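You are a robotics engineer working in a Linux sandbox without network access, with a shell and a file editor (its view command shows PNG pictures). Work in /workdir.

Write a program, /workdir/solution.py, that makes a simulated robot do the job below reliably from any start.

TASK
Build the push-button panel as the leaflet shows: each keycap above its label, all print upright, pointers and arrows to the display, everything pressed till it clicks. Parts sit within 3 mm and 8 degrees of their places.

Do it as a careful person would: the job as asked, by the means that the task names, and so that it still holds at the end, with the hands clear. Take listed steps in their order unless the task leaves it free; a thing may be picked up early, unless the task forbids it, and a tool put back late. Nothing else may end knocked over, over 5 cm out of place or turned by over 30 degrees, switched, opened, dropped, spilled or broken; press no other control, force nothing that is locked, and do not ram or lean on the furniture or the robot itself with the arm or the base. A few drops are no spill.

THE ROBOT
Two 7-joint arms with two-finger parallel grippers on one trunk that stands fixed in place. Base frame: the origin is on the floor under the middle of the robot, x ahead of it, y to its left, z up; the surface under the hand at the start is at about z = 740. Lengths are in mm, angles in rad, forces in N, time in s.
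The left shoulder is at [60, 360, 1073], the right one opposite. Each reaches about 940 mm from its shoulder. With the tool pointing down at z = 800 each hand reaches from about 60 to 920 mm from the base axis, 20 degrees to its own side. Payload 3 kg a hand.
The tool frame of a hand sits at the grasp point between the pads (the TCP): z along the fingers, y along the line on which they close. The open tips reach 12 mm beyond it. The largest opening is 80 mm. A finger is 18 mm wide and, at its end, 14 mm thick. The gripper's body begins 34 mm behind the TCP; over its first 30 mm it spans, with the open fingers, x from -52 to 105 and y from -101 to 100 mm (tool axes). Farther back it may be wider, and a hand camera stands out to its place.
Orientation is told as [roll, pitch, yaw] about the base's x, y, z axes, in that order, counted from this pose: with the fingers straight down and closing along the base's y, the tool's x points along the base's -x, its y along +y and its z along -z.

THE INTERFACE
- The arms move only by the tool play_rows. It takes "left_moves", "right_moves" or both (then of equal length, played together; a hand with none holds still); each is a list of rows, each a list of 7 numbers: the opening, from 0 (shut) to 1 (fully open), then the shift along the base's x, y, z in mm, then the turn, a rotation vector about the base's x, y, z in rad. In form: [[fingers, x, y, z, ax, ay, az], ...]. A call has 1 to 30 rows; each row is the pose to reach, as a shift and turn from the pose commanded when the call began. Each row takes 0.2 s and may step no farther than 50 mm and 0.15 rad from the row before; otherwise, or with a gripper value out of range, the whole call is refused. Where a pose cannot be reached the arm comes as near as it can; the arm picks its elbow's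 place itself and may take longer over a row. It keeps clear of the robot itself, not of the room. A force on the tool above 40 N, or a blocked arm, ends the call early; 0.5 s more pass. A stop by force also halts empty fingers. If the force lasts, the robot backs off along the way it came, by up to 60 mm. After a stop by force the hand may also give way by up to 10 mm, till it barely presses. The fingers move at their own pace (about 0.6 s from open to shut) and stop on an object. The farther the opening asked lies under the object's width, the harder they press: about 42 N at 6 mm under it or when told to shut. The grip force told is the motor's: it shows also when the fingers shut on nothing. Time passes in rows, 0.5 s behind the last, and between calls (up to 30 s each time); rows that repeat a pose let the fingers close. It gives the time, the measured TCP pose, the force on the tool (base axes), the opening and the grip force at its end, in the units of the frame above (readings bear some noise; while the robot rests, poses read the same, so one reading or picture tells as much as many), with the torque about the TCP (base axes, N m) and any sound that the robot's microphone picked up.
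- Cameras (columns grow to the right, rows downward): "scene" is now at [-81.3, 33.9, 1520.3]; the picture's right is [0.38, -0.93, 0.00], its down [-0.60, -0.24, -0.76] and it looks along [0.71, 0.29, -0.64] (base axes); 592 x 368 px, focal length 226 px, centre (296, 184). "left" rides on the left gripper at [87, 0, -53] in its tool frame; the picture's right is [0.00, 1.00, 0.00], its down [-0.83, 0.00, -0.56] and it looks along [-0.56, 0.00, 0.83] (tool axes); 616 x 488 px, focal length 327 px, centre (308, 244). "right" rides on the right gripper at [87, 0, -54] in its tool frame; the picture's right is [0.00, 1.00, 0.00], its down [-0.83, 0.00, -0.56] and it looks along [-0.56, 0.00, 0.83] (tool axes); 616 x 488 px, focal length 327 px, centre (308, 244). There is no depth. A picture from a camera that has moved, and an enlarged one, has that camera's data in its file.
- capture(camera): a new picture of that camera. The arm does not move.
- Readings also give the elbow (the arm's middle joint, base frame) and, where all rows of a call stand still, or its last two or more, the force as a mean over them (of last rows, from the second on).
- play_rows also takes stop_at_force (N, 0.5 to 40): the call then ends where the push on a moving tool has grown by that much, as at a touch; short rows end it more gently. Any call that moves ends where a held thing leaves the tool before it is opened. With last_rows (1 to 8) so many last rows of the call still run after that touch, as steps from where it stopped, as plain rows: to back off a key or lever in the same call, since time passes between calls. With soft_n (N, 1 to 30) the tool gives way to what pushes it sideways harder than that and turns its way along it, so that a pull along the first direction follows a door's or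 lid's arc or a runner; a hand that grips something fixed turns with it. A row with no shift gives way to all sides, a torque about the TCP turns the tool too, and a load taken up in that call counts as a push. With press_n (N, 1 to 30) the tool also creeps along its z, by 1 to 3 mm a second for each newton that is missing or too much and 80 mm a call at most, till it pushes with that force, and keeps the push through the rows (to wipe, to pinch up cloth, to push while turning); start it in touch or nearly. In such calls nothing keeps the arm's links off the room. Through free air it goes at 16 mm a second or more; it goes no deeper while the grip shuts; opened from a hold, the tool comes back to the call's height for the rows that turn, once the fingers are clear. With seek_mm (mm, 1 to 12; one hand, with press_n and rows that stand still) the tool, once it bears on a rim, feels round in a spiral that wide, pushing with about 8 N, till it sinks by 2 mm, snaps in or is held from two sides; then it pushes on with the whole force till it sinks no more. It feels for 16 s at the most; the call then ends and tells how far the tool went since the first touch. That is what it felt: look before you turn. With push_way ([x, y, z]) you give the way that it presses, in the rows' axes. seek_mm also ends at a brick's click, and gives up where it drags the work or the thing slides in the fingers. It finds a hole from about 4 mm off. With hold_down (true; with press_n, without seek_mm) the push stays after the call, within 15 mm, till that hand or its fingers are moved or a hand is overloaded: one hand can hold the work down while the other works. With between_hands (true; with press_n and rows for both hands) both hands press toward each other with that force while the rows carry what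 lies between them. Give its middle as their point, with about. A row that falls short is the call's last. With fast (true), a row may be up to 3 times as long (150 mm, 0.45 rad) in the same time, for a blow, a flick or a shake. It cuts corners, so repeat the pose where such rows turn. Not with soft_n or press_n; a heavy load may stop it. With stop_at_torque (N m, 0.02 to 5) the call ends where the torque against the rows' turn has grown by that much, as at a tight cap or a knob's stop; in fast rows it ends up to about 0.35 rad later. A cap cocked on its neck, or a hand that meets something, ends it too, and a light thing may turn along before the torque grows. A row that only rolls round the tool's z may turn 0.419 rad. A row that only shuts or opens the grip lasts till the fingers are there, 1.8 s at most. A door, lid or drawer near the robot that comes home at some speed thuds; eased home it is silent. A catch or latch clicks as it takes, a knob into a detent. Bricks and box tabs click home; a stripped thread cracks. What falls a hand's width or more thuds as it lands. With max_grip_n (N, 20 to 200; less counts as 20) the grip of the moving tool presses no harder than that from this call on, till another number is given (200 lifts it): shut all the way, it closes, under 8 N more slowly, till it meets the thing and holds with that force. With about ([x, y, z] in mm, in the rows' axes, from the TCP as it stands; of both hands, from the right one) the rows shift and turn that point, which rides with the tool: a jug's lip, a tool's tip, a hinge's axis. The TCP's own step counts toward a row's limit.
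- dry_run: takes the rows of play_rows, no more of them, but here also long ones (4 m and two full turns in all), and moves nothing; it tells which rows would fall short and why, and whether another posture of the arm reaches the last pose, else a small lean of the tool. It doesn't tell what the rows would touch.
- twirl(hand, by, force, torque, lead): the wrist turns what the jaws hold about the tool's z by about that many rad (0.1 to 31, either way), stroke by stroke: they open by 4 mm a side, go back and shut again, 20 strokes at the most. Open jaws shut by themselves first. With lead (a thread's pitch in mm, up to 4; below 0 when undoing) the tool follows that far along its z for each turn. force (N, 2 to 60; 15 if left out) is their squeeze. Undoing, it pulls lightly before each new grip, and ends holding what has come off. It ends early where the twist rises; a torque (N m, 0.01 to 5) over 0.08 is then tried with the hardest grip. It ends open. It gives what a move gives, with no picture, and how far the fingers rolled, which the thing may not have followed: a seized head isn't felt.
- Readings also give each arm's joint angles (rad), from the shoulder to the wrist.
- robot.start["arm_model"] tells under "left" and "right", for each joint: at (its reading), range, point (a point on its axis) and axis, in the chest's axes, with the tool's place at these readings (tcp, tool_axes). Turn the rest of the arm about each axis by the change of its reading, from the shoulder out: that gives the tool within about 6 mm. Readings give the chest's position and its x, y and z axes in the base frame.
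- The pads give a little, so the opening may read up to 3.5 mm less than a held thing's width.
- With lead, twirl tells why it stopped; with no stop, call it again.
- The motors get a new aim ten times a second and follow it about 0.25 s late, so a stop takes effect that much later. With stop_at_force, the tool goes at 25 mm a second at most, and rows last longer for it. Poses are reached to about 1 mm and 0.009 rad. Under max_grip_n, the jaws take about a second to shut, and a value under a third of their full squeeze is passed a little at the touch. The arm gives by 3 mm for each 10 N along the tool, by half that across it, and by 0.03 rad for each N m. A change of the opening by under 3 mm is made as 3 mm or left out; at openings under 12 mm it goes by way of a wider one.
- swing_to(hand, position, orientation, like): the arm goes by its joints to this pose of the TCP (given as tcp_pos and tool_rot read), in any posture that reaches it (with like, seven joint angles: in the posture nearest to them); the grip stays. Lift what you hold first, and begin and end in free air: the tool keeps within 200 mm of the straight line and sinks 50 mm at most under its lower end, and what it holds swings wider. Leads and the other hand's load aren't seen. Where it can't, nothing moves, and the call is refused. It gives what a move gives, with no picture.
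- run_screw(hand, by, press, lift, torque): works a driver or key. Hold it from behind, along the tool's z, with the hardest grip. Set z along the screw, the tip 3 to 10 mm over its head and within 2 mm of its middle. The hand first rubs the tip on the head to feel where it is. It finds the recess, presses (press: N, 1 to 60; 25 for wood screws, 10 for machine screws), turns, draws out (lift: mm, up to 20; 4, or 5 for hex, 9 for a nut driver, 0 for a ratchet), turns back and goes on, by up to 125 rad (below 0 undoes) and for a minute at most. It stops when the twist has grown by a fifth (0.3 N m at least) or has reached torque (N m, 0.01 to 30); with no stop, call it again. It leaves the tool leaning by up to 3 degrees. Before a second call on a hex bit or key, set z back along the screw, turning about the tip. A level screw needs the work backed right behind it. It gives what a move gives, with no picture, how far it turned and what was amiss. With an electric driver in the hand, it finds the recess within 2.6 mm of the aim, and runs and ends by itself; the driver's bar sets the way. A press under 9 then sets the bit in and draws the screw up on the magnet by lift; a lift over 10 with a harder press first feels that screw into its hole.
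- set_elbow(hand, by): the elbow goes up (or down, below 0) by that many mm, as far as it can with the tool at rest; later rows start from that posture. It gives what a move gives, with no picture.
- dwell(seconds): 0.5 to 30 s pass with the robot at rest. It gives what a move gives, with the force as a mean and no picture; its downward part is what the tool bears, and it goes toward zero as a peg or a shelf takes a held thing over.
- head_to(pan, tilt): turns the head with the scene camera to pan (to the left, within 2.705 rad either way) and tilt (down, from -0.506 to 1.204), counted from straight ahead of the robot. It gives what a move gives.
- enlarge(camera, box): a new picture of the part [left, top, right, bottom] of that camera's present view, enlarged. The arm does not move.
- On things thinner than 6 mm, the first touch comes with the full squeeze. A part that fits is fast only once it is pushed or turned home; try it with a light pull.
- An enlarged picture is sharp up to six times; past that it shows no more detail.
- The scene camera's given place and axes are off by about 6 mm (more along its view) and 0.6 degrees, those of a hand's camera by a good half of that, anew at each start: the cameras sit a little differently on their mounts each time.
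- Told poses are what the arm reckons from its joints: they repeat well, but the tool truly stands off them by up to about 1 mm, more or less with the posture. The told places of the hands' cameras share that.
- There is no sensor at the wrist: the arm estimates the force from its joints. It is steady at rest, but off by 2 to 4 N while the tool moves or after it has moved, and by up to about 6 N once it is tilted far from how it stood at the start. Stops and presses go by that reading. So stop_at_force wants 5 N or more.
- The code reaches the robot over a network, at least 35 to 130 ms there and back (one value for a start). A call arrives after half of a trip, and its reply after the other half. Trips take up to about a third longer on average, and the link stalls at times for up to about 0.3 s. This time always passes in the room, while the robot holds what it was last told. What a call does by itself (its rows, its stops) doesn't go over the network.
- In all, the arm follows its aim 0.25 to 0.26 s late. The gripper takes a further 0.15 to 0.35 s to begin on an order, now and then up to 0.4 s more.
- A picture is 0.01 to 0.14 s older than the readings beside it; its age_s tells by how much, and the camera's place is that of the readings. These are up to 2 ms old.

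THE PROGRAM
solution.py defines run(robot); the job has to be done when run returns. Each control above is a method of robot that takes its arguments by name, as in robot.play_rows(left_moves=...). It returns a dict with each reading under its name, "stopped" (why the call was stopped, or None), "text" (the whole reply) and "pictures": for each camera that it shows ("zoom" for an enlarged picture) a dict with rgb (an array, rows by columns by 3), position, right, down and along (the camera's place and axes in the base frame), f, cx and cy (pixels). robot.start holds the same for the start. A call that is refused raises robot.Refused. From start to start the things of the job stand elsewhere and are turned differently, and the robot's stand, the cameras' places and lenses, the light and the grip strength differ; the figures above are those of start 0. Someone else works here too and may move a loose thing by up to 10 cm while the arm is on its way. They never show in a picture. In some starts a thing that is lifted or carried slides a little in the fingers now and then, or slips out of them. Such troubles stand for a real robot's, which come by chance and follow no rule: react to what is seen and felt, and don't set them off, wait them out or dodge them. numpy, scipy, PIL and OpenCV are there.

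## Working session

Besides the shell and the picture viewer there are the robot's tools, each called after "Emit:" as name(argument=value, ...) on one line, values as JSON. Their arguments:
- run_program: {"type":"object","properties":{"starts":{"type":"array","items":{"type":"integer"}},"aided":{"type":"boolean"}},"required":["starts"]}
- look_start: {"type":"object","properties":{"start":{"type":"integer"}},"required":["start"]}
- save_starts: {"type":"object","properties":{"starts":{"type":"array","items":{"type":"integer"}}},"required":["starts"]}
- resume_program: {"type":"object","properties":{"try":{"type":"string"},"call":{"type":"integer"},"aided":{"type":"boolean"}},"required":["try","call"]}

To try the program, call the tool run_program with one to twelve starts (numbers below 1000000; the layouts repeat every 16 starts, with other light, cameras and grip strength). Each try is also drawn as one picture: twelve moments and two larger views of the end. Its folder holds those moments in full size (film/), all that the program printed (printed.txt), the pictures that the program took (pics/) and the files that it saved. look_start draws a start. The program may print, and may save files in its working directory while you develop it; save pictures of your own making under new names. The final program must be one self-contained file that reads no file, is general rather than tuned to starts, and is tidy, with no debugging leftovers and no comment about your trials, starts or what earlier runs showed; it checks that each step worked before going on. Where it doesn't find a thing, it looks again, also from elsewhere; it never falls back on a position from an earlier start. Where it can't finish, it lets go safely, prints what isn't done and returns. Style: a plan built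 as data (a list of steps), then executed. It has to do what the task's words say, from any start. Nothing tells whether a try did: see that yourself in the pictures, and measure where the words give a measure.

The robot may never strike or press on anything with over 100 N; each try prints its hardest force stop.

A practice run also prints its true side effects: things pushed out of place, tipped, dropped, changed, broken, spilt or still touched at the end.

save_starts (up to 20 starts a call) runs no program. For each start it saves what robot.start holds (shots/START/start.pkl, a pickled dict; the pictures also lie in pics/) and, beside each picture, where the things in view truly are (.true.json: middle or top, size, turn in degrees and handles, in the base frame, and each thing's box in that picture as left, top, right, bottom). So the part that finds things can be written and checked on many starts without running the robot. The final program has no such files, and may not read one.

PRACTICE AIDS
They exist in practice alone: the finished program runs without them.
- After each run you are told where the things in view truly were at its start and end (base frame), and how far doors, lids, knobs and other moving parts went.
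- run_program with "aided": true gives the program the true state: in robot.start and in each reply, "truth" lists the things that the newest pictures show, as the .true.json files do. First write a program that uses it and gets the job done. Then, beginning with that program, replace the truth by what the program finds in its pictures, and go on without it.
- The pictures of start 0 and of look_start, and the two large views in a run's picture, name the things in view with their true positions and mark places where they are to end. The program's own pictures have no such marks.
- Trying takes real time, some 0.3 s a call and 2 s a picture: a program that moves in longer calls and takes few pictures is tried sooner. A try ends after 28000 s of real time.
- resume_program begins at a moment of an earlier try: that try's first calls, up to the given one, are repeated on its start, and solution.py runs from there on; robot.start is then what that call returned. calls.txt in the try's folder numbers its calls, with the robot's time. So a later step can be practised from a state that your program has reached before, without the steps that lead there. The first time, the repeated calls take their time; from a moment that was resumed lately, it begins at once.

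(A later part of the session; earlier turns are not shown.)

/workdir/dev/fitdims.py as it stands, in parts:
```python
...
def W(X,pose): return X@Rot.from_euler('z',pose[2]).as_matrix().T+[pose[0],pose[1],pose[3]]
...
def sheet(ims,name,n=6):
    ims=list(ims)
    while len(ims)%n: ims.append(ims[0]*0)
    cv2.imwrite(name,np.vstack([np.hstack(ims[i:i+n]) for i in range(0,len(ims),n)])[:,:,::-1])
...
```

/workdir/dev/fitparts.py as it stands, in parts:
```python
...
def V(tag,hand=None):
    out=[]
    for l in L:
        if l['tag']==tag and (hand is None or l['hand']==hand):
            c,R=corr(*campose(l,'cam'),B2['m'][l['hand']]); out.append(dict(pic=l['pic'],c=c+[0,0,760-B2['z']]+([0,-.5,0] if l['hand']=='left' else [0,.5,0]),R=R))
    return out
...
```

```bash
cd /workdir; cat dev/fitdims.py; cat dev/glyphs.py; cat dev/geo.py; cat dev/fitparts.py
```

```text
import sys; sys.path.insert(0,'dev')
from geo import *
from scipy.ndimage import map_coordinates
class Solid:
    def __init__(s,at,levels,n=4):
        if n==4: unit=np.array([[1,1],[-1,1],[-1,-1],[1,-1]],float)
        else: t=np.arange(n)*2*np.pi/n; unit=np.c_[np.cos(t),np.sin(t)]
        V=np.array([np.c_[unit*[a,b]+at,np.full(n,z)] for z,a,b in levels]); s.V=V.reshape(-1,3); m=len(levels)
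        side=np.cross(np.roll(V,-1,1)[:-1]-V[:-1],V[1:]-V[:-1]); side/=norm(side,axis=2,keepdims=True)
        N=np.concatenate([np.tile([0,0,-1.],(1,n,1)),side,np.tile([0,0,1.],(1,n,1))])
        idx=np.arange(m*n).reshape(m,n)
        s.E=np.r_[np.c_[idx.ravel(),np.roll(idx,-1,1).ravel()],np.c_[idx[:-1].ravel(),idx[1:].ravel()]]
        s.N1=np.r_[N[:-1].reshape(-1,3),side.reshape(-1,3)]; s.N2=np.r_[N[1:].reshape(-1,3),np.roll(side,1,1).reshape(-1,3)]
        s.pn=np.r_[side.reshape(-1,3),[[0,0,1],[0,0,-1]]]; s.pd=np.r_[(side*V[:-1]).sum(2).ravel(),levels[-1][0],-levels[0][0]]
    def hides(s,eye,X):
        a=s.pd-0.05-X@s.pn.T; b=(eye-X)@s.pn.T
        with np.errstate(divide='ignore',invalid='ignore'): t=a/b
        return np.where(b<0,t,0).max(1).clip(0)<np.where(b>0,t,1).min(1)
def samples(solids,eye,step):
    out=[]
    for k,s in enumerate(solids):
        A=s.V[s.E[:,0]]; B=s.V[s.E[:,1]]; d=eye-(A+B)/2; d/=norm(d,axis=1,keepdims=True)
        f1=(d*s.N1).sum(1); f2=(d*s.N2).sum(1); sil=(f1>0)!=(f2>0); cre=(f1>.1)&(f2>.1)&((s.N1*s.N2).sum(1)<.8)
        for e in np.nonzero(sil|cre)[0]:
            n=max(1,int(norm(A[e]-B[e])/step)); out+=[(k,*s.E[e],t) for t in (np.arange(n)+.5)/n*.8+.1]
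    o=np.array(out); X,T=pts(solids,o); vis=np.ones(len(o),bool)
    for s in solids: vis&=~s.hides(eye,X)
    return o[vis]
def pts(solids,o):
    off=np.cumsum([0]+[len(s.V) for s in solids]); V=np.concatenate([s.V for s in solids]); k=off[o[:,0].astype(int)]
    A=V[k+o[:,1].astype(int)]; B=V[k+o[:,2].astype(int)]; return A+(B-A)*o[:,3:],(B-A)/norm(B-A,axis=1,keepdims=True)
def W(X,pose): return X@Rot.from_euler('z',pose[2]).as_matrix().T+[pose[0],pose[1],pose[3]]
def fit(views,build,x0,pose,free_pose=(0,1,2),ranges=(2,1.2,.7,.5,.4),step=1.,use=None,show=None,fixed=()):
    x=np.array(x0,float); pose=np.array(pose,float); fp=list(free_pose); nx=len(x)
    for rg in ranges:
        sol=build(x); obs=[]
        for v in views:
            if 'g' not in v: v['g']=cv2.GaussianBlur(v['pic']['rgb'].astype(np.float32),(0,0),.7)
            eye=(v['c']-[pose[0],pose[1],pose[3]])@Rot.from_euler('z',pose[2]).as_matrix()
            o=samples(sol,eye,step)
            if use: o=o[use(o,pts(sol,o)[0])]
            if not len(o): continue
            X,T=pts(sol,o); uv=P(v,W(X,pose)); t=P(v,W(X+T*.1,pose))-uv; t/=norm(t,axis=1,keepdims=True); n=t[:,::-1]*[1,-1]
            sc=v['pic']['f']/((W(X,pose).mean(0)-v['c'])@v['R'][:,2]); r=max(rg*sc,1.2); s=np.arange(-r-1,r+1.01,.25)
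            q=(uv[:,None]+n[:,None]*s[:,None]).astype(np.float32); prof=sum(cv2.remap(v['g'],q[...,0]+np.float32(k)*t[:,:1].astype(np.float32),q[...,1]+np.float32(k)*t[:,1:].astype(np.float32),cv2.INTER_CUBIC) for k in(-1,0,1))/3
            g=norm(prof[:,4:]-prof[:,:-4],axis=2); ss=s[2:-2]; j=g.argmax(1); ok=(j>0)&(j<g.shape[1]-1)&(g.max(1)>2.5)&(uv.min(1)>3)&(uv[:,0]<v['g'].shape[1]-3)&(uv[:,1]<v['g'].shape[0]*(.68 if v['pic']['f']<400 else .99))
            if ok.any(): obs.append((v,o[ok],(uv+n*ss[j,None])[ok],n[ok],sc))
        def res(y):
            sol=build(y[:nx]); p=pose.copy(); p[fp]=y[nx:]
            return np.concatenate([((P(v,W(pts(sol,o)[0],p))-m)*n).sum(1)/sc**.5/2 for v,o,m,n,sc in obs]+[(y[:nx]-x0)*np.array([100 if i in fixed else .05 for i in range(nx)])])
        r=least_squares(res,np.r_[x,pose[fp]],loss='cauchy',f_scale=.15,x_scale='jac',max_nfev=30); x=r.x[:nx]; pose[fp]=r.x[nx:]
    if show is not None:
        sol=build(x)
        for v,o,m,n,sc in obs:
            uv=P(v,W(pts(sol,o)[0],pose)); c=uv.mean(0); h=max(np.abs(uv-c).max()*1.25,10); k=150/h
            im=cv2.warpAffine(v['pic']['rgb'],np.array([[k,0,150-k*c[0]],[0,k,150-k*c[1]]]),(300,300),flags=cv2.INTER_CUBIC); im=np.clip((im/255.)**.7*255,0,255).astype(np.uint8)
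            for p in (uv-c)*k+150: cv2.circle(im,tuple(int(a*8) for a in p),6,(255,0,255),-1,cv2.LINE_AA,3)
            show.append(im)
    return x,pose,np.median(np.abs(r.fun))
def sheet(ims,name,n=6):
    ims=list(ims)
    while len(ims)%n: ims.append(ims[0]*0)
    cv2.imwrite(name,np.vstack([np.hstack(ims[i:i+n]) for i in range(0,len(ims),n)])[:,:,::-1])
def box(at,z0,z1,a,b,ch=0,n=4,chz=None): return Solid(at,[(z0,a,b)]+([(z1-(chz or ch),a,b),(z1,a-ch,b-ch)] if ch else [(z1,a,b)]),n)
if __name__=='__main__':
    views=V1+V2; pose=[672.05,44.6,0,760]; ims=[]
    def run(name,build,x0,**k):
        sh=[]; x,p,e=fit(views,build,x0,pose,free_pose=(),show=sh,**k); print(name,x,e); ims.extend([sh[i] for i in (min(11,len(sh)-1),2,min(16,len(sh)-1))])
    run('key',lambda x:[s for i in (-1,) for j in (0,1) for s in (box([x[0]+35*i,x[1]+36*j],0,x[2],x[3],x[4]),box([x[0]+35*i,x[1]+36*j],x[2],x[5],x[6],x[7],x[8]))],[15,0,3,6,7,9,3,4,.8])
    run('power',lambda x:[box(x[:2],0,x[2],x[3],x[4]),box(x[:2],x[2],x[5],x[6],x[7],x[8])],[-4.5,92,8,6.5,6.5,18,2,3,.8])
    run('time',lambda x:[box(x[:2],0,x[2],x[3],x[4]),box(x[:2],x[2],x[5],x[6],x[7],x[8])],[-4.5,152,8,6.5,6.5,18,2,3,.8])
    run('header',lambda x:[box(x[:2],0,x[2],x[3],x[4],x[5])],[46,122,5,3,20,.8])
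    run('posts',lambda x:[box([x[0],x[1]+s*x[2]],0,x[3],x[4],x[5],x[6]) for s in(-1,1)]+[box(x[:2],0,x[7],x[8],x[8],x[9],n=24)],[-63,122,17.5,10,11,4,.8,6,4.5,.8])
    run('plate',lambda x:[box(x[:2],-5,0,x[2],x[3])],[-5,62,79,125],use=lambda o,X:X[:,2]>-.1,step=4)
    sheet(ims,'pics/a.png')
import sys; sys.path.insert(0,'dev')
from fitparts import *
import json, base64
L7=pickle.load(open('runs/007_start0/log.pkl','rb'))
truth={t['name'].split()[0]:t for t in json.load(open('shots/0/pics/000_scene.true.json'))['things']}
def face(v,pose,z,hx,hy,res):
    xs=-(np.arange(int(2*hx/res))+.5)*res+hx; ys=-(np.arange(int(2*hy/res))+.5)*res+hy
    g=np.stack([*np.meshgrid(xs,ys,indexing='ij'),np.full((len(xs),len(ys)),z)],-1); uv=P(v,W(g,pose)).astype(np.float32)
    return cv2.remap(v['pic']['rgb'],uv[...,0],uv[...,1],cv2.INTER_CUBIC)
def ink(im,res,ch=1):
    g=cv2.GaussianBlur(im[...,ch].astype(np.float32),(0,0),1.5); bg=np.median(np.r_[g[0],g[-1],g[:,0],g[:,-1]]); lo,hi=np.percentile(g,[3,97]); fg=lo if bg-lo>hi-bg else hi
    a=(g-bg)/(fg-bg); m=a>.5; r,c=np.nonzero(m); H,Wd=m.shape
    box=(r.min(),r.max()+1,c.min(),c.max()+1)
    return a,box,((H/2-(box[0]+box[1])/2)*res,(Wd/2-(box[2]+box[3])/2)*res,(box[1]-box[0])*res,(box[3]-box[2])*res)
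words=dict(zero='0',one='1',two='2',three='3',four='4',five='5',six='6',seven='7',eight='8',nine='9',stop='STOP',start='START')
def rbox(a,b,h,r): return Solid([0,0],[(0,a,b),(h-r,a,b),(h-.3*r,a-.3*r,b-.3*r),(h,a-r,b-r)])
G={}; ims=[]; res=.025
for n,w in words.items():
    t=truth[n]; v=V(n,'left' if n=='stop' else 'right')[0]
    x,p,e=fit([v],lambda x:[box([0,0],0,x[0],x[1],x[2])],[11.3,9.35,11.35],[t['centre'][0]+.5,t['centre'][1],np.radians(t['yaw']+90),739.8],ranges=(2,1,.6,.4,.4),use=lambda o,X:X[:,2]>11,fixed=(0,))
    a,b,m=ink(face(v,p,11.5,8,10,res),res,0 if w=='START' else 1); G[w]=a[b[0]:b[1],b[2]:b[3]]; print(w,x,np.array(m))
    ims.append(cv2.resize(face(v,p,11.5,12,12,.05),(200,200),interpolation=cv2.INTER_AREA))
L+=L7
for tag,w,dims,pose,h,hw in [('open0','OPEN',[16,13.8,25.8],[428.3,186.5,np.radians(96.9),739.8],16.3,(8,20)),('display0','12:00',[10.2,12.9,29.5],[660.8,410.4,np.radians(116.5),739.8],10.5,(8.5,25))]:
    v=V(tag[:-1])[2 if w=='OPEN' else 0]; x,p,e=fit([v],lambda x:[box([0,0],0,x[0],x[1],x[2])],dims,pose,ranges=(2,1,.6,.4,.4),use=lambda o,X:X[:,2]>9,fixed=(0,))
    a,b,m=ink(face(v,p,h,*hw,res),res); G[w]=a[b[0]:b[1],b[2]:b[3]]; print(w,x,np.array(m)); ims.append(cv2.resize(face(v,p,h,32,32,.1),(200,200),interpolation=cv2.INTER_AREA))
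pose=[686.67,44.3,0,760]
for n in names:
    c=X[names.index(n)]; a,b,m=ink(face(V1[-1],[c[0],c[1],0,760],0,5.1,{1:5,4:14,5:21}[len(n)],res),res)
    print('label',n,(c[:2]-pose[:2]+m[:2]).round(2),np.array(m[2:]))
    if n in('TIME','POWER'): G[n]=a[b[0]:b[1],b[2]:b[3]]
pickle.dump(G,open('dev/glyphs.pkl','wb'))
for n,z,pose,h in [('ring',7.5,[510.1,227.5,np.radians(-64),739.8],25),('knob',18,[673.2,318.8,np.radians(85),739.8],20),('bezel',13.6,[757.7,328.4,np.radians(-95.7),739.8],40)]:
    ims.append(cv2.resize(face(V(n)[0],pose,z,h,h,.1),(200,200),interpolation=cv2.INTER_AREA))
sheet(ims,'pics/a.png',6)
"""Offline measuring: multi-view edge fits of boxes and cylinders."""
import pickle, numpy as np, cv2
from scipy.spatial.transform import Rotation as Rot
from scipy.optimize import least_squares
np.set_printoptions(precision=2,suppress=True,linewidth=200)
src=open('dev/ba1.py').read()
exec(src[src.index('def ortho'):src.index('m=np.zeros(6)')])
B1=pickle.load(open('dev/ba1.pkl','rb')); B2=pickle.load(open('dev/ba2.pkl','rb'))
X0=np.array([[*B1['labels'][n],B1['z']] for n in names]); X=np.array([[*B2['labels'][n],760] for n in names])
# rescale the tilted set to the true scale
from numpy.linalg import norm
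a=X0-X0.mean(0); b=X-X.mean(0); s=norm(b)/norm(a); Rz=Rot.align_vectors(b,a)[0].as_matrix()
V1=[dict(pic=v['pic'],c=X.mean(0)+s*Rz@(v['pose'][0]-X0.mean(0)),R=Rz@v['pose'][1]) for v in B1['views']]
V2=[dict(pic=v['pic'],c=v['pose'][0]+[0,0,760-B2['z']],R=v['pose'][1]) for v in B2['views']]
def P(v,X): return proj(v,v['c'],v['R'],np.asarray(X,float))
def rect(v,x0,x1,y0,y1,z,res):
    xs=np.arange(x1,x0,-res); ys=np.arange(y1,y0,-res); g=np.stack([*np.meshgrid(xs,ys,indexing='ij'),np.full((len(xs),len(ys)),z)],-1)
    uv=P(v,g).astype(np.float32); return cv2.remap(v['pic']['rgb'],uv[...,0],uv[...,1],cv2.INTER_CUBIC)
if __name__=='__main__':
    L=pickle.load(open('runs/005_start0/log.pkl','rb')); views=[l for l in L if l['tag']=='full']
    for mode in ['tcp','cam']:
        def f(x):
            o=[]
            for v,e in zip(views,V1):
                c,R=corr(*campose(v,mode),x[:6]); t=np.array([0,0,260])
                o.append(np.r_[e['c']+e['R']@t-c-R@t-x[6:9],(Rot.from_matrix(e['R']@R.T).as_rotvec()-[0,0,x[9]])*200])
            return np.ravel(o)
        r=least_squares(f,np.zeros(10)); print(mode,r.x*[1,1,1,1e3,1e3,1e3,1,1,1,1e3],r.fun.std())
    print(s,Rot.from_matrix(Rz).as_rotvec()*1000)
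    print(X-X[7])
import sys; sys.path.insert(0,'dev')
from fitdims import *
L=pickle.load(open('runs/006_start0/log.pkl','rb'))
def V(tag,hand=None):
    out=[]
    for l in L:
        if l['tag']==tag and (hand is None or l['hand']==hand):
            c,R=corr(*campose(l,'cam'),B2['m'][l['hand']]); out.append(dict(pic=l['pic'],c=c+[0,0,760-B2['z']]+([0,-.5,0] if l['hand']=='left' else [0,.5,0]),R=R))
    return out
if __name__=='__main__':
    ims=[]; res={}
    def run(name,views,build,x0,pose,**k):
        sh=[]; x,p,e=fit(views,build,x0,[pose[0],pose[1],np.radians(pose[2]),740],show=sh,ranges=(4,3,2,1.2,.7,.5,.4),**k); print(name,x,p[:2],np.degrees(p[2]).round(1),e.round(3)); ims.extend([sh[0],sh[min(2,len(sh)-1)]]); res[name]=(x,p)
    bx=lambda x:[box([0,0],x[3],x[0],x[1],x[2])]
    run('three',V('three','left'),bx,[12,9.5,11.5,0],(456,45,97))
    run('nine',V('nine'),bx,[12,9.5,11.5,0],(581,-252,268))
    run('six',V('six'),bx,[12,9.5,11.5,0],(511,7,9))
    run('display',V('display'),bx,[10,12,30,0],(660,410,117))
    run('knob',V('knob'),lambda x:[box([0,0],x[3],x[0],x[1],x[1],x[2],n=36)],[18,15,1,0],(672,319,85),free_pose=(0,1))
    run('ring',V('ring'),lambda x:[box([0,0],x[2],x[0],x[1],x[1],n=48)],[8,23,0],(509,228,-64),free_pose=(0,1))
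    t=[]
    for n,c,z in [('open',(442,197),755),('bezel',(755,318),752),('spring',(795,181),752)]:
        for v in V(n)[:2]:
            h=50 if n!='spring' else 15
            t.append(cv2.resize(rect(v,c[0]-h,c[0]+h,c[1]-h,c[1]+h,z,h/150),(300,300)))
    sheet(ims+t,'pics/a.png'); pickle.dump(res,open('dev/parts.pkl','wb'))
```

View /workdir/start0/pics/000_scene.png

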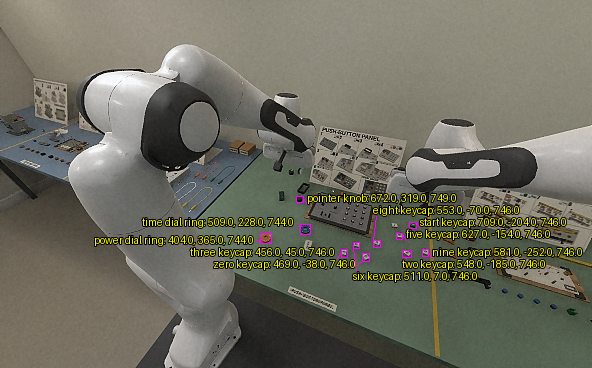

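```bash
cd /workdir; cat dev/ba1.py | head -80; cat dev/e2.py; cat dev/e3.py; python -c "
import pickle
for n in ['005','006','007','008']:
    L=pickle.load(open(f'runs/{n}_start0/log.pkl','rb')); print(n,[(l['tag'],l['hand'][0]) for l in L])
"
```

```text
import pickle, numpy as np, cv2
from scipy.spatial.transform import Rotation as Rot
from scipy.optimize import least_squares
np.set_printoptions(precision=3,suppress=True,linewidth=200)
L=pickle.load(open('runs/005_start0/log.pkl','rb'))
Z=[l['pic'] for l in L if l['tag']=='z4']
out=np.zeros((488*4,616*4,3),np.uint8)
for p in Z:
    x=int(round(308*4-p['cx'])); y=int(round(244*4-p['cy'])); out[y:y+488,x:x+616]=p['rgb']
mos=dict(Z[0]); mos.update(rgb=out,cx=308*4.,cy=244*4.)
views=[l for l in L if l['tag']=='full']+[dict(L[12],pic=mos)]
def ortho(R):
    u,s,vt=np.linalg.svd(R); return u@vt
def campose(v,mode):
    p=v['pic']
    if mode=='cam': return np.array(p['position']),ortho(np.stack([p['right'],p['down'],p['along']],1))
    a=np.array([-.563,0,.8265]); a/=np.linalg.norm(a); r=np.array([0,1.,0]); M=np.stack([r,np.cross(a,r),a],1)
    return v['p']+v['R']@np.array([86.5,0,-53.6]), v['R']@M
def corr(c,R,m): return c+R@m[:3], R@Rot.from_rotvec(m[3:6]).as_matrix()
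def proj(v,c,R,X,off=-0.5,k=0):
    d=(X-c)@R; p=v['pic']; n=d[...,:2]/d[...,2:]; n=n*(1+k*(n**2).sum(-1,keepdims=True)); return n*p['f']+[p['cx']+off,p['cy']+off]
def back(v,c,R,uv,z):
    p=v['pic']; d=R@np.array([(uv[0]+.5-p['cx'])/p['f'],(uv[1]+.5-p['cy'])/p['f'],1]); return c+d*(z-c[2])/d[2]
px={'START':(269,163),'0':(450,163),'STOP':(631,163),'9':(270,339),'8':(450,339),'7':(631,339),'6':(271,513),'5':(451,514),'4':(631,514),'3':(273,686),'2':(452,687),'1':(631,688),'POWER':(911,346),'TIME':(1213,348)}
names=list(px); 
def patch(v,c,R,X,hw,res=0.15):
    g=np.stack(np.meshgrid(np.arange(-hw[1],hw[1]+1e-6,res),np.arange(-hw[0],hw[0]+1e-6,res)),-1)
    P=np.stack([X[0]-g[...,1],X[1]-g[...,0],np.full(g.shape[:2],X[2])],-1)
    uv=proj(v,c,R,P).astype(np.float32)
    return cv2.remap(cv2.cvtColor(v['pic']['rgb'],cv2.COLOR_RGB2GRAY).astype(np.float32),uv[...,0],uv[...,1],cv2.INTER_CUBIC)
m=np.zeros(6); z0=762.; 
for it,S in enumerate([9,3,1.5,1.5]):
    c,R=corr(*campose(views[-1],'cam'),m)
    X=np.array([back(views[-1],c,R,np.array(px[n])+[420,480],z0) for n in names])
    obs=[]
    for j,n in enumerate(names):
        hw=np.array([5.1,{1:5.1,4:14.1,5:19.5}[len(n)]]); T=cv2.GaussianBlur(patch(views[-1],c,R,X[j],hw),(0,0),2)
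        for i,v in enumerate(views):
            if it==0 and len(n)==1: continue
            ci,Ri=corr(*campose(v,'cam'),m)
            I=patch(v,ci,Ri,X[j],hw+S); s=cv2.matchTemplate(I,T,cv2.TM_CCOEFF_NORMED); _,mx,_,(a,b)=cv2.minMaxLoc(s)
            if mx<0.8 or not(0<a<s.shape[1]-1 and 0<b<s.shape[0]-1): continue
            da=.5*(s[b,a-1]-s[b,a+1])/(s[b,a-1]-2*mx+s[b,a+1]); db=.5*(s[b-1,a]-s[b+1,a])/(s[b-1,a]-2*mx+s[b+1,a])
            Y=X[j]+[-((b+db)*.15-S),-((a+da)*.15-S),0]
            obs.append((i,j,proj(v,ci,Ri,Y)))
    for mode in ['tcp','cam']:
        def res(x):
            P=np.c_[x[7:].reshape(-1,2),np.full(len(names),x[6])]
            C=[corr(*campose(v,mode),x[:6]) for v in views]
            return np.concatenate([(proj(views[i],*C[i],P[j])-uv)*326.6/views[i]['pic']['f'] for i,j,uv in obs]+[x[:3]*.01])
        r=least_squares(res,np.r_[m,z0,X[:,:2].ravel()],loss='soft_l1')
        print(it,mode,len(obs),r.x[:3],r.x[3:6]*1000,r.x[6],np.sqrt(np.mean(r.fun**2)))
    m=r.x[:6]; z0=r.x[6]
x0=r.x
nv=len(views)
for usek in [0,1]:
    def res2(x):
        P=np.c_[x[7:7+28].reshape(-1,2),np.full(len(names),x[6])]; d=x[35:35+6*nv].reshape(-1,6)
        C=[corr(*corr(*campose(v,'cam'),x[:6]),d[i]) for i,v in enumerate(views)]
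        return np.concatenate([(proj(views[i],*C[i],P[j],k=x[-1]*usek)-uv)*326.6/views[i]['pic']['f']/.1 for i,j,uv in obs]+[(d/[.4,.4,.4,.0015,.0015,.0015]).ravel(),x[-1:]])
    r=least_squares(res2,np.r_[x0,np.zeros(6*nv+1)],loss='soft_l1')
    print(r.x[:3],r.x[3:6]*1000,r.x[6],'rms px',np.sqrt(np.mean(r.fun[:2*len(obs)]**2))*.1,'k',r.x[-1])
    if not usek: xs=r.x
d=xs[35:35+6*nv].reshape(-1,6); print(d*[1,1,1,1000,1000,1000])
P=xs[7:35].reshape(-1,2)
for n,p in zip(names,P): print(n,p)
pickle.dump(dict(views=[dict(pic=v['pic'],pose=corr(*corr(*campose(v,'cam'),xs[:6]),d[i])) for i,v in enumerate(views)],z=xs[6],labels=dict(zip(names,P)),m=xs[:6]),open('dev/ba1.pkl','wb'))
def run(robot):
    L=Arm(robot,'left'); Rr=Arm(robot,'right')
    park={'left':[400,480,1000],'right':[400,-480,1000]}
    Rr.go(park['right'],rot())
    C=np.array([660,110,760.])
    parts={'left':dict(ring=[509,228,744],ring2=[404,365,744],knob=[672,319,749],display=[660,410,745],bezel=[755,318,745],open=[442,197,746],three=[456,45,746]),
           'right':dict(seven=[675,-131,746],start=[709,-204,746],two=[548,-185,746],four=[772,-140,746],nine=[581,-252,746],zero=[469,-38,746],one=[732,-92,746],six=[511,7,746],three=[456,45,746],eight=[553,-70,746],five=[627,-154,746])}
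    for A in (L,Rr):
        A.go([520,100,950],rot())
        for dx,dy,z,yaw in [(-60,0,960,0),(-60,80,900,0),(-60,-80,900,0),(0,0,860,0),(-30,-40,830,0),(0,0,900,.8),(0,60,900,1.57),(0,-20,900,1.57),(-20,30,850,1.57),(0,0,900,0),(0,0,900,-.8),(0,-60,900,-1.57),(0,20,900,-1.57),(-20,-30,850,-1.57),(-60,0,900,0)]:
            r=A.go([C[0]+dx,C[1]+dy,z],rot(0,0,yaw)); A.snap(tag='full'); note(A.h,dx,dy,z,yaw,A.q,*A.err(),r.get(A.h+" joints allow a turn about the tool's z of"))
        A.go([670,120,790],rot(),w=0,hold=3)
        for k in range(2):
            r=A.go([690,150,765],stop_at_force=6,step=3); note('touch',A.p,A.f,r['text'].split('\n')[-1])
            r=robot.dwell(seconds=.5); A.upd(r); note('after',A.p,A.f)
            A.go([690,150,780])
        A.go([600,110,900],w=80)
        if A is L:
            for n,X in dict(stop=[788,132,746],spring=[795,181,746]).items():
                for h,ang in [(150,.3),(100,.6)]:
                    p,R=over(X,h,ang,0); p[0]=min(p[0],740); A.go(p,R); zoom(A,X,25,n)
            A.go([600,110,900])
        for n,X in parts[A.h].items():
            for h,ang,yaw in ([(110,.2,0),(90,.7,0),(90,.7,1.4),(90,.7,-1.4)] if (A is L or n in('nine','six')) else [(110,.2,0)]):
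                if n=='bezel' and yaw: continue
                p,R=over(X,h,ang,yaw); A.go(p,R); zoom(A,X,25 if A is Rr or n in('three','knob') else 48,n)
        A.go(park[A.h],rot())
    robot.head_to(pan=0.1,tilt=0.7)
    r=robot.capture(camera='scene'); LOG.append(dict(tag='scene',pic=r['pictures']['scene']))
    r=robot.enlarge(camera='scene',box=[216,100,376,200]); LOG.append(dict(tag='scene',pic=r['pictures']['zoom']))
    save()
O=np.array([686.6,44.5,760.])
def settle(A,p,R,tol=.25):
    A.go(p,R)
    for i in range(5):
        e=p-A.p
        if np.linalg.norm(e[:2])<tol: break
        A.go(A.cp+e*.8)
    return i
def short(r): return extra(r).replace('stops so far','ssf')[:260]
def pickplace(A,name,xy,yaw,rel,width,dst,zseat,tip=1.5,off=(0,0),force=25):
    Rp=rot(0,0,np.radians(yaw+rel)); Rq=rot(0,0,np.radians(rel)); z=740+12+tip
    A.go([*A.cp[:2],850]); A.go([*xy,850],Rp,w=min(80,width+14)); A.go([*xy,790]); zoom(A,[*xy,746],40,name+'0')
    settle(A,np.array([*xy,z+12]),Rp); A.go(A.cp-[0,0,12])
    r=A.go(w=0,hold=0); note(name,'grip',A.w,r[A.h+'_gripper_force'],A.p-[*xy,z],A.f,short(r)); zoom(A,[*xy,746],max(width*.8,25),name+'1')
    zg=A.p[2]
    r=A.go([*A.cp[:2],830]); T=np.array([O[0]+dst[0]+off[0],O[1]+dst[1]+off[1],zg+20.2+zseat])
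    r=A.go([*T[:2],830],Rq); n=settle(A,T+[0,0,dst[2]+3],Rq); note('  over',n,A.p-T,A.f,A.w,short(r)); zoom(A,A.p+[0,0,-8],max(width*.8,25),name+'2')
    r=A.go(A.cp-[0,0,dst[2]+6],stop_at_force=7,step=2); note('  touch',A.p-T,A.f,short(r))
    for fn in (8,15,force):
        r=A.go(hold=6,press_n=fn); A.cp=A.p.copy(); note('  press',fn,A.p-T,A.f,A.w,short(r))
        if 'click' in r['text']: break
    zoom(A,A.p+[0,0,-8],max(width*.8,25),name+'3')
    r=A.go(w=width+4); note('  open',A.p-T,A.f,A.w,short(r)); r=A.go(A.cp+[0,0,40]); note('  up',short(r)); zoom(A,[*T[:2],768],max(width*.8,25),name+'4')
def run(robot):
    L=Arm(robot,'left'); Rr=Arm(robot,'right')
    Rr.go([400,-480,1000],rot()); L.go([600,350,850],rot())
    pickplace(L,'display',(660.7,410.4),116.5,-90,26,(31,122,5),0)
    L.go([*L.cp[:2],860]); p,R=over([757,322,746],110,.5,0); L.go(p,R); zoom(L,[757,322,746],60,'bezel')
    pickplace(L,'ring',(510,227.8),-64,0,46,(-20,152,17),0,tip=1)
    pickplace(L,'knob',(673,318.8),85,-90,30,(-20,152,10),8,tip=6)
    pickplace(L,'spring',(795,181),0,0,13,(-78,122,5),0,force=15)
    pickplace(L,'open',(428.3,186.7),96.9,-90,28,(-78,122,12),0,tip=3)
    pickplace(L,'three',(456.7,44.8),96.5,-90,19,(35,-36,8),0)
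    pickplace(L,'six',(511.8,7.5),8.6,-90,19,(0,-36,8),0,off=(1,0))
    pickplace(L,'eight',(553.3,-69.4),-7.9,-90,19,(-35,0,8),0,off=(0,2))
    L.go([*L.cp[:2],900]); L.go([600,110,900],rot()); L.snap(tag='end')
    save()
005 [('full', 'l'), ('full', 'l'), ('full', 'l'), ('full', 'l'), ('full', 'l'), ('full', 'l'), ('full', 'l'), ('full', 'l'), ('full', 'l'), ('full', 'l'), ('full', 'l'), ('z4', 'l'), ('z4', 'l'), ('z4', 'l'), ('z4', 'l'), ('z4', 'l'), ('z4', 'l'), ('z4', 'l'), ('z4', 'l'), ('z4', 'l'), ('w80', 'l'), ('w50', 'l'), ('w30', 'l'), ('w20', 'l'), ('w10', 'l'), ('w0', 'l')]Traceback (most recent call last):
  File "<string>", line 4, in <module>
    L=pickle.load(open(f'runs/{n}_start0/log.pkl','rb')); print(n,[(l['tag'],l['hand'][0]) for l in L])
                                                                             ~^^^^^^^^
KeyError: 'hand'
```

```bash
cd /workdir; python -c "
import pickle,cv2,numpy as np
ims=[]
for s in range(0,16,3):
    st=pickle.load(open(f'shots/{s}/start.pkl','rb'))
    P=st['pictures']
    ims.append(np.hstack([cv2.resize(P['scene']['rgb'],(480,300)),cv2.resize(P['left']['rgb'],(380,300))[::-1,::-1],cv2.resize(P['right']['rgb'],(380,300))[::-1,::-1]]))
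cv2.imwrite('pics/a.png',np.vstack(ims[:4])[:,:,::-1])
print(st.keys()); print(st['text']); print(st['arm_model']['left'])
"
```

```text
dict_keys(['stopped', 'text', 'time', 'left_tcp_pos', 'left_tool_rot', 'left_force', 'left_torque', 'left_gripper_width', 'left_gripper_force', 'left_joint angles', 'left_elbow', 'right_tcp_pos', 'right_tool_rot', 'right_force', 'right_torque', 'right_gripper_width', 'right_gripper_force', 'right_joint angles', 'right_elbow', 'chest position', 'chest axes', 'head pan, tilt', 'pictures', 'arm_model'])
time: 0.0
left_tcp_pos: [564.9, 302.5, 1032.5]
left_tool_rot: [0.0, 0.0, 0.002]
left_force: [0.0, 0.0, 0.0]
left_torque: [0.0, 0.0, 0.0]
left_gripper_width: 79.9
left_gripper_force: 0.2
left_joint angles: [0.065, -0.073, 0.049, 2.262, 0.005, 0.953, 0.112]
left_elbow: [118.0, 352.0, 1394.0]
right_tcp_pos: [543.9, -207.8, 1001.3]
right_tool_rot: [0.0, 0.0, 0.002]
right_force: [0.0, 0.0, 0.0]
right_torque: [0.0, 0.0, 0.0]
right_gripper_width: 79.9
right_gripper_force: 0.2
right_joint angles: [0.229, -0.033, 0.075, 2.302, 0.002, 0.874, 0.302]
right_elbow: [128.8, -338.1, 1392.0]
chest position: [-0.3, 0.1, 1072.9]
chest axes: [[1.0, 0.0004, 0.0], [-0.0004, 1.0, 0.0], [0.0, 0.0, 1.0]]
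head pan, tilt: [0.061, 0.88]
{'at': [0.06493, -0.07348, 0.04869, 2.26125, 0.00489, 0.9533, 0.11188], 'range': [[-2.86234, 2.86234], [-1.72788, 1.72788], [-2.86234, 2.86234], [0.10472, 3.03687], [-2.86234, 2.86234], [-0.57596, 3.12414], [-3.64774, 2.07694]], 'point': [[60.0, 360.0, 0.0], [60.0, 360.0, 0.0], [36.9, 361.5, 315.1], [118.6, 352.2, 321.2], [477.3, 311.8, 166.2], [477.3, 311.8, 166.2], [564.8, 302.1, 59.3]], 'axis': [[0.0, 0.0, -1.0], [0.0649, 0.9979, 0.0], [0.0732, -0.0048, -0.9973], [0.1133, 0.9936, 0.0036], [-0.8105, 0.0903, 0.5787], [0.1105, 0.9939, -0.0004], [-0.0003, 0.0005, 1.0]], 'slides': [False, False, False, False, False, False, False], 'tcp': [564.8, 302.0, -40.7], 'tool_axes': [[-1.0, -0.0013, -0.0003], [-0.0013, 1.0, -0.0005], [0.0003, -0.0005, -1.0]]}
```

View /workdir/pics/a.png

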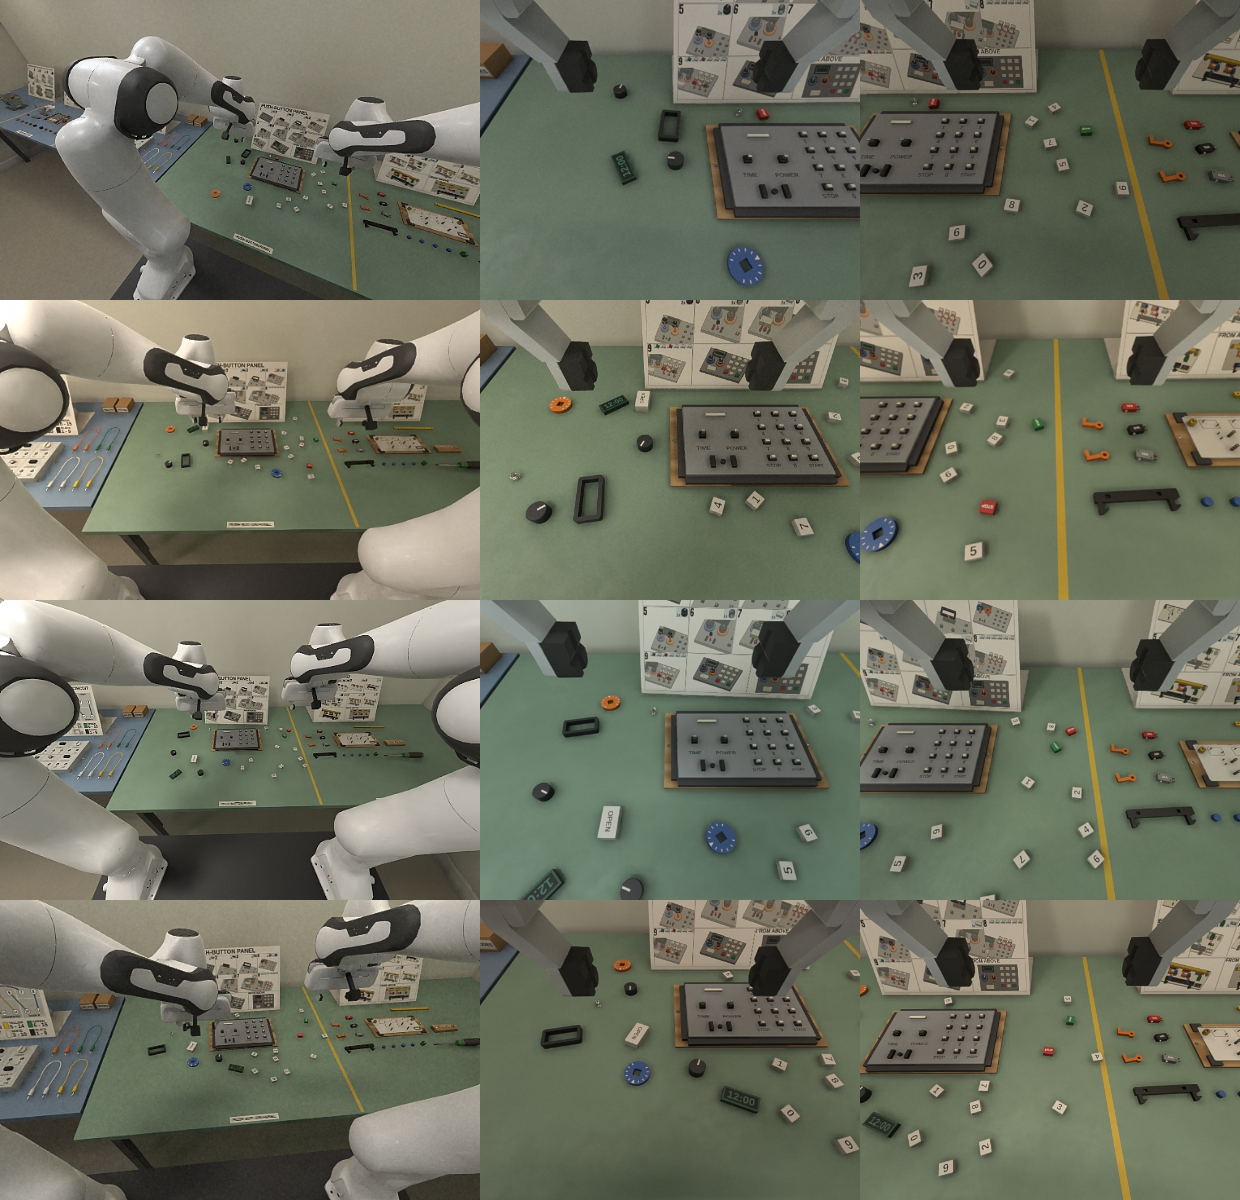

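View /workdir/pics/a.png

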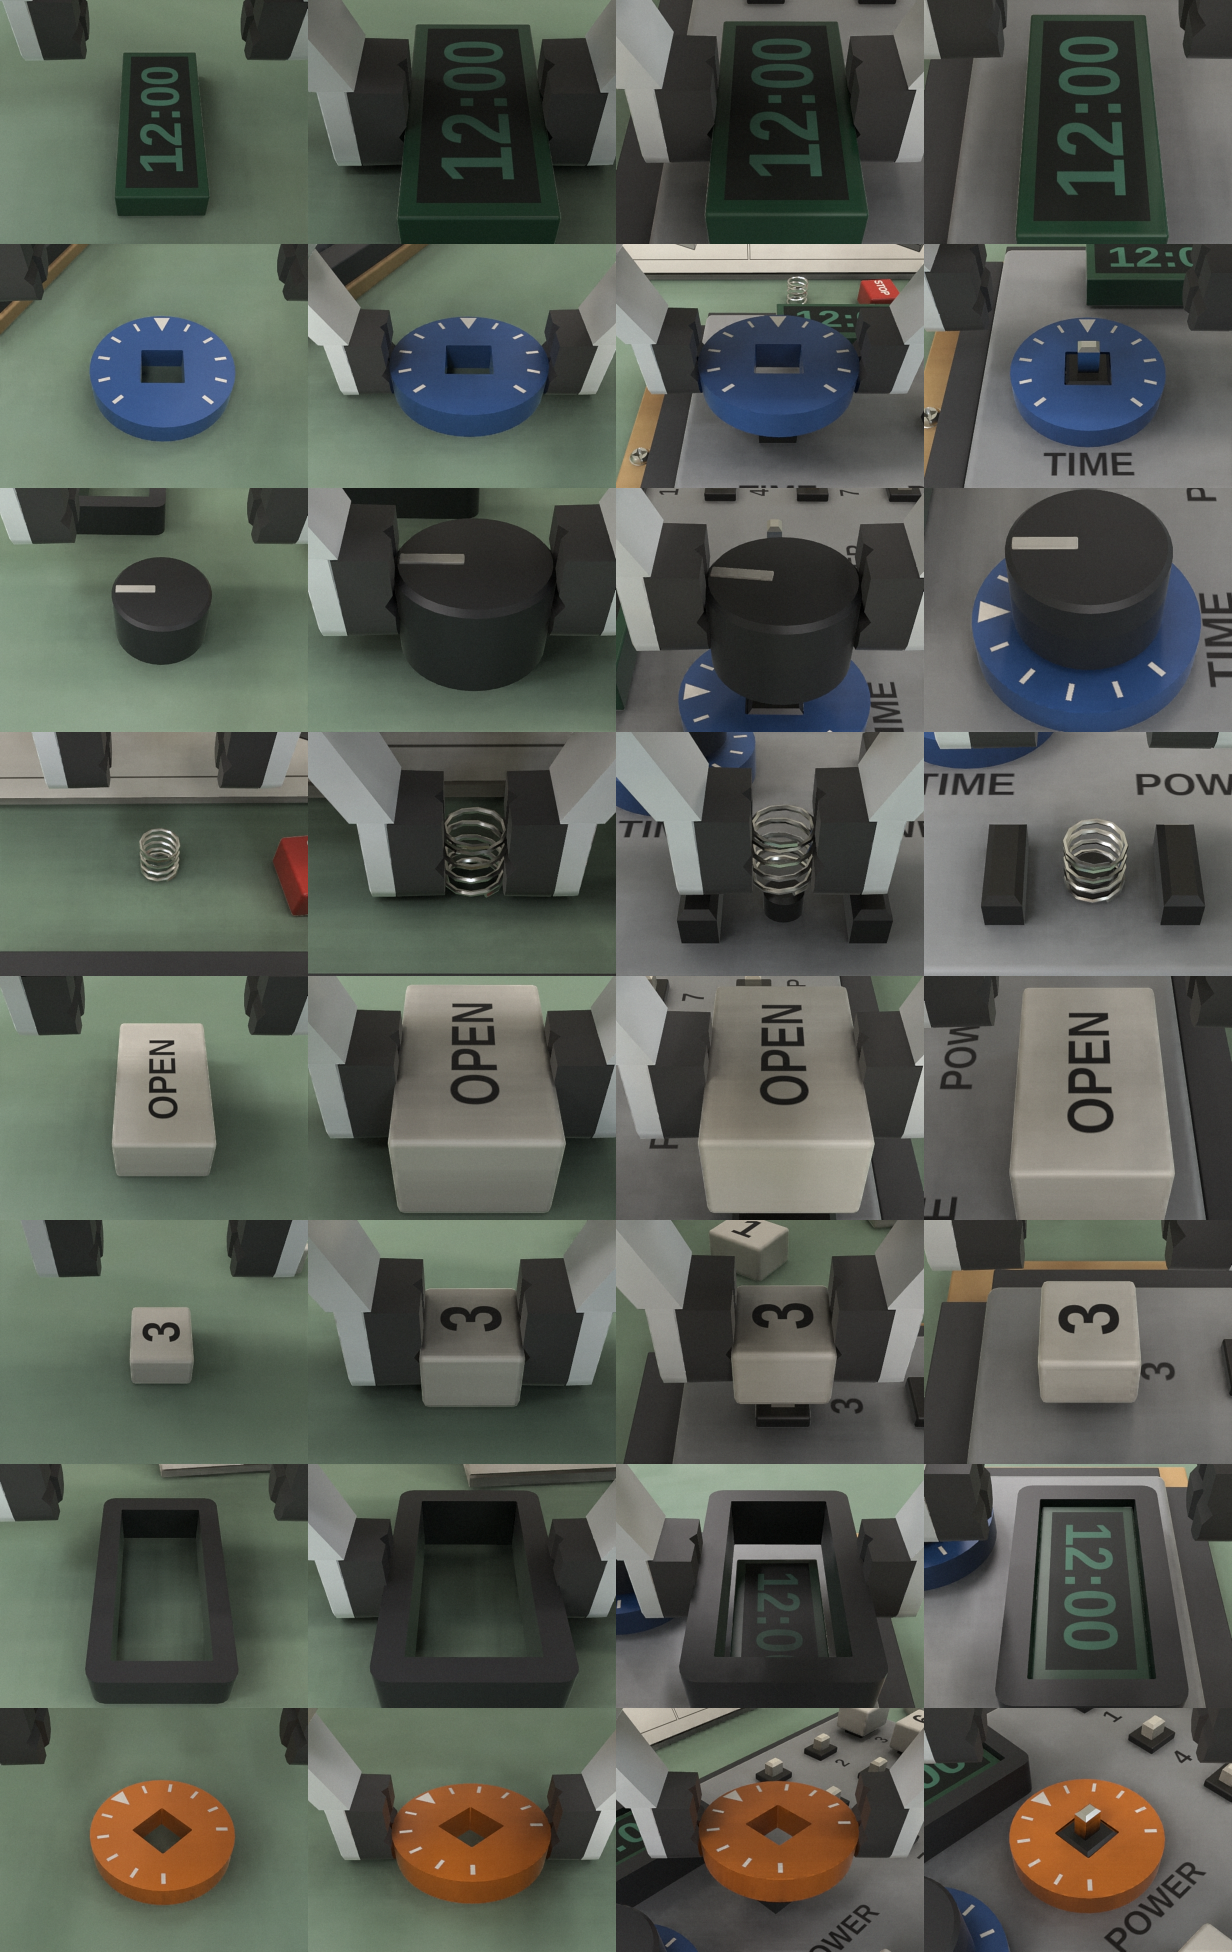

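```bash
cd /workdir; cat > dev/glyphs2.py <<'EOF'
import sys; sys.path.insert(0,'dev')
from fitparts import *
import json
L7=pickle.load(open('runs/007_start0/log.pkl','rb')); L8=pickle.load(open('runs/008_start0/log.pkl','rb'))
truth={t['name'].split()[0]:t for t in json.load(open('shots/0/pics/000_scene.true.json'))['things']}
print(truth['one'])
def face(v,pose,z,hx,hy,res):
    xs=-(np.arange(int(2*hx/res))+.5)*res+hx; ys=-(np.arange(int(2*hy/res))+.5)*res+hy
    g=np.stack([*np.meshgrid(xs,ys,indexing='ij'),np.full((len(xs),len(ys)),z)],-1); uv=P(v,W(g,pose)).astype(np.float32)
    return cv2.remap(v['pic']['rgb'],uv[...,0],uv[...,1],cv2.INTER_CUBIC)
words=dict(zero='0',one='1',two='2',three='3',four='4',five='5',six='6',seven='7',eight='8',nine='9',stop='STOP',start='START')
if __name__=='__main__':
    ims=[]
    for n,w in words.items():
        t=truth[n]; v=V(n,'left' if n=='stop' else 'right')[0]
        im=face(v,[t['centre'][0]+.5,t['centre'][1],np.radians(t['yaw']+90),739.8],11.7,14,14,28/300); ims.append(im); print(n,t['centre'],t['yaw'])
    sheet(ims,'pics/a.png',4)
EOF
python dev/glyphs2.py
```

```text
{'name': 'one keycap', 'centre': [732.0, -92.0, 746.0], 'size': [23.0, 19.0, 12.0], 'yaw': 145.0, 'tilt': 0, 'foot_top_z': [740.0, 752.0]}
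zero [469.0, -38.0, 746.0] -134.0
one [732.0, -92.0, 746.0] 145.0
two [548.0, -185.0, 746.0] 66.0
three [456.0, 45.0, 746.0] 7.0
four [772.0, -140.0, 746.0] 125.0
five [627.0, -154.0, 746.0] 13.0
six [511.0, 7.0, 746.0] -81.0
seven [675.0, -131.0, 746.0] 104.0
eight [553.0, -70.0, 746.0] -98.0
nine [581.0, -252.0, 746.0] 178.0
stop [788.0, 132.0, 746.0] -174.0
start [709.0, -204.0, 746.0] -88.0
```

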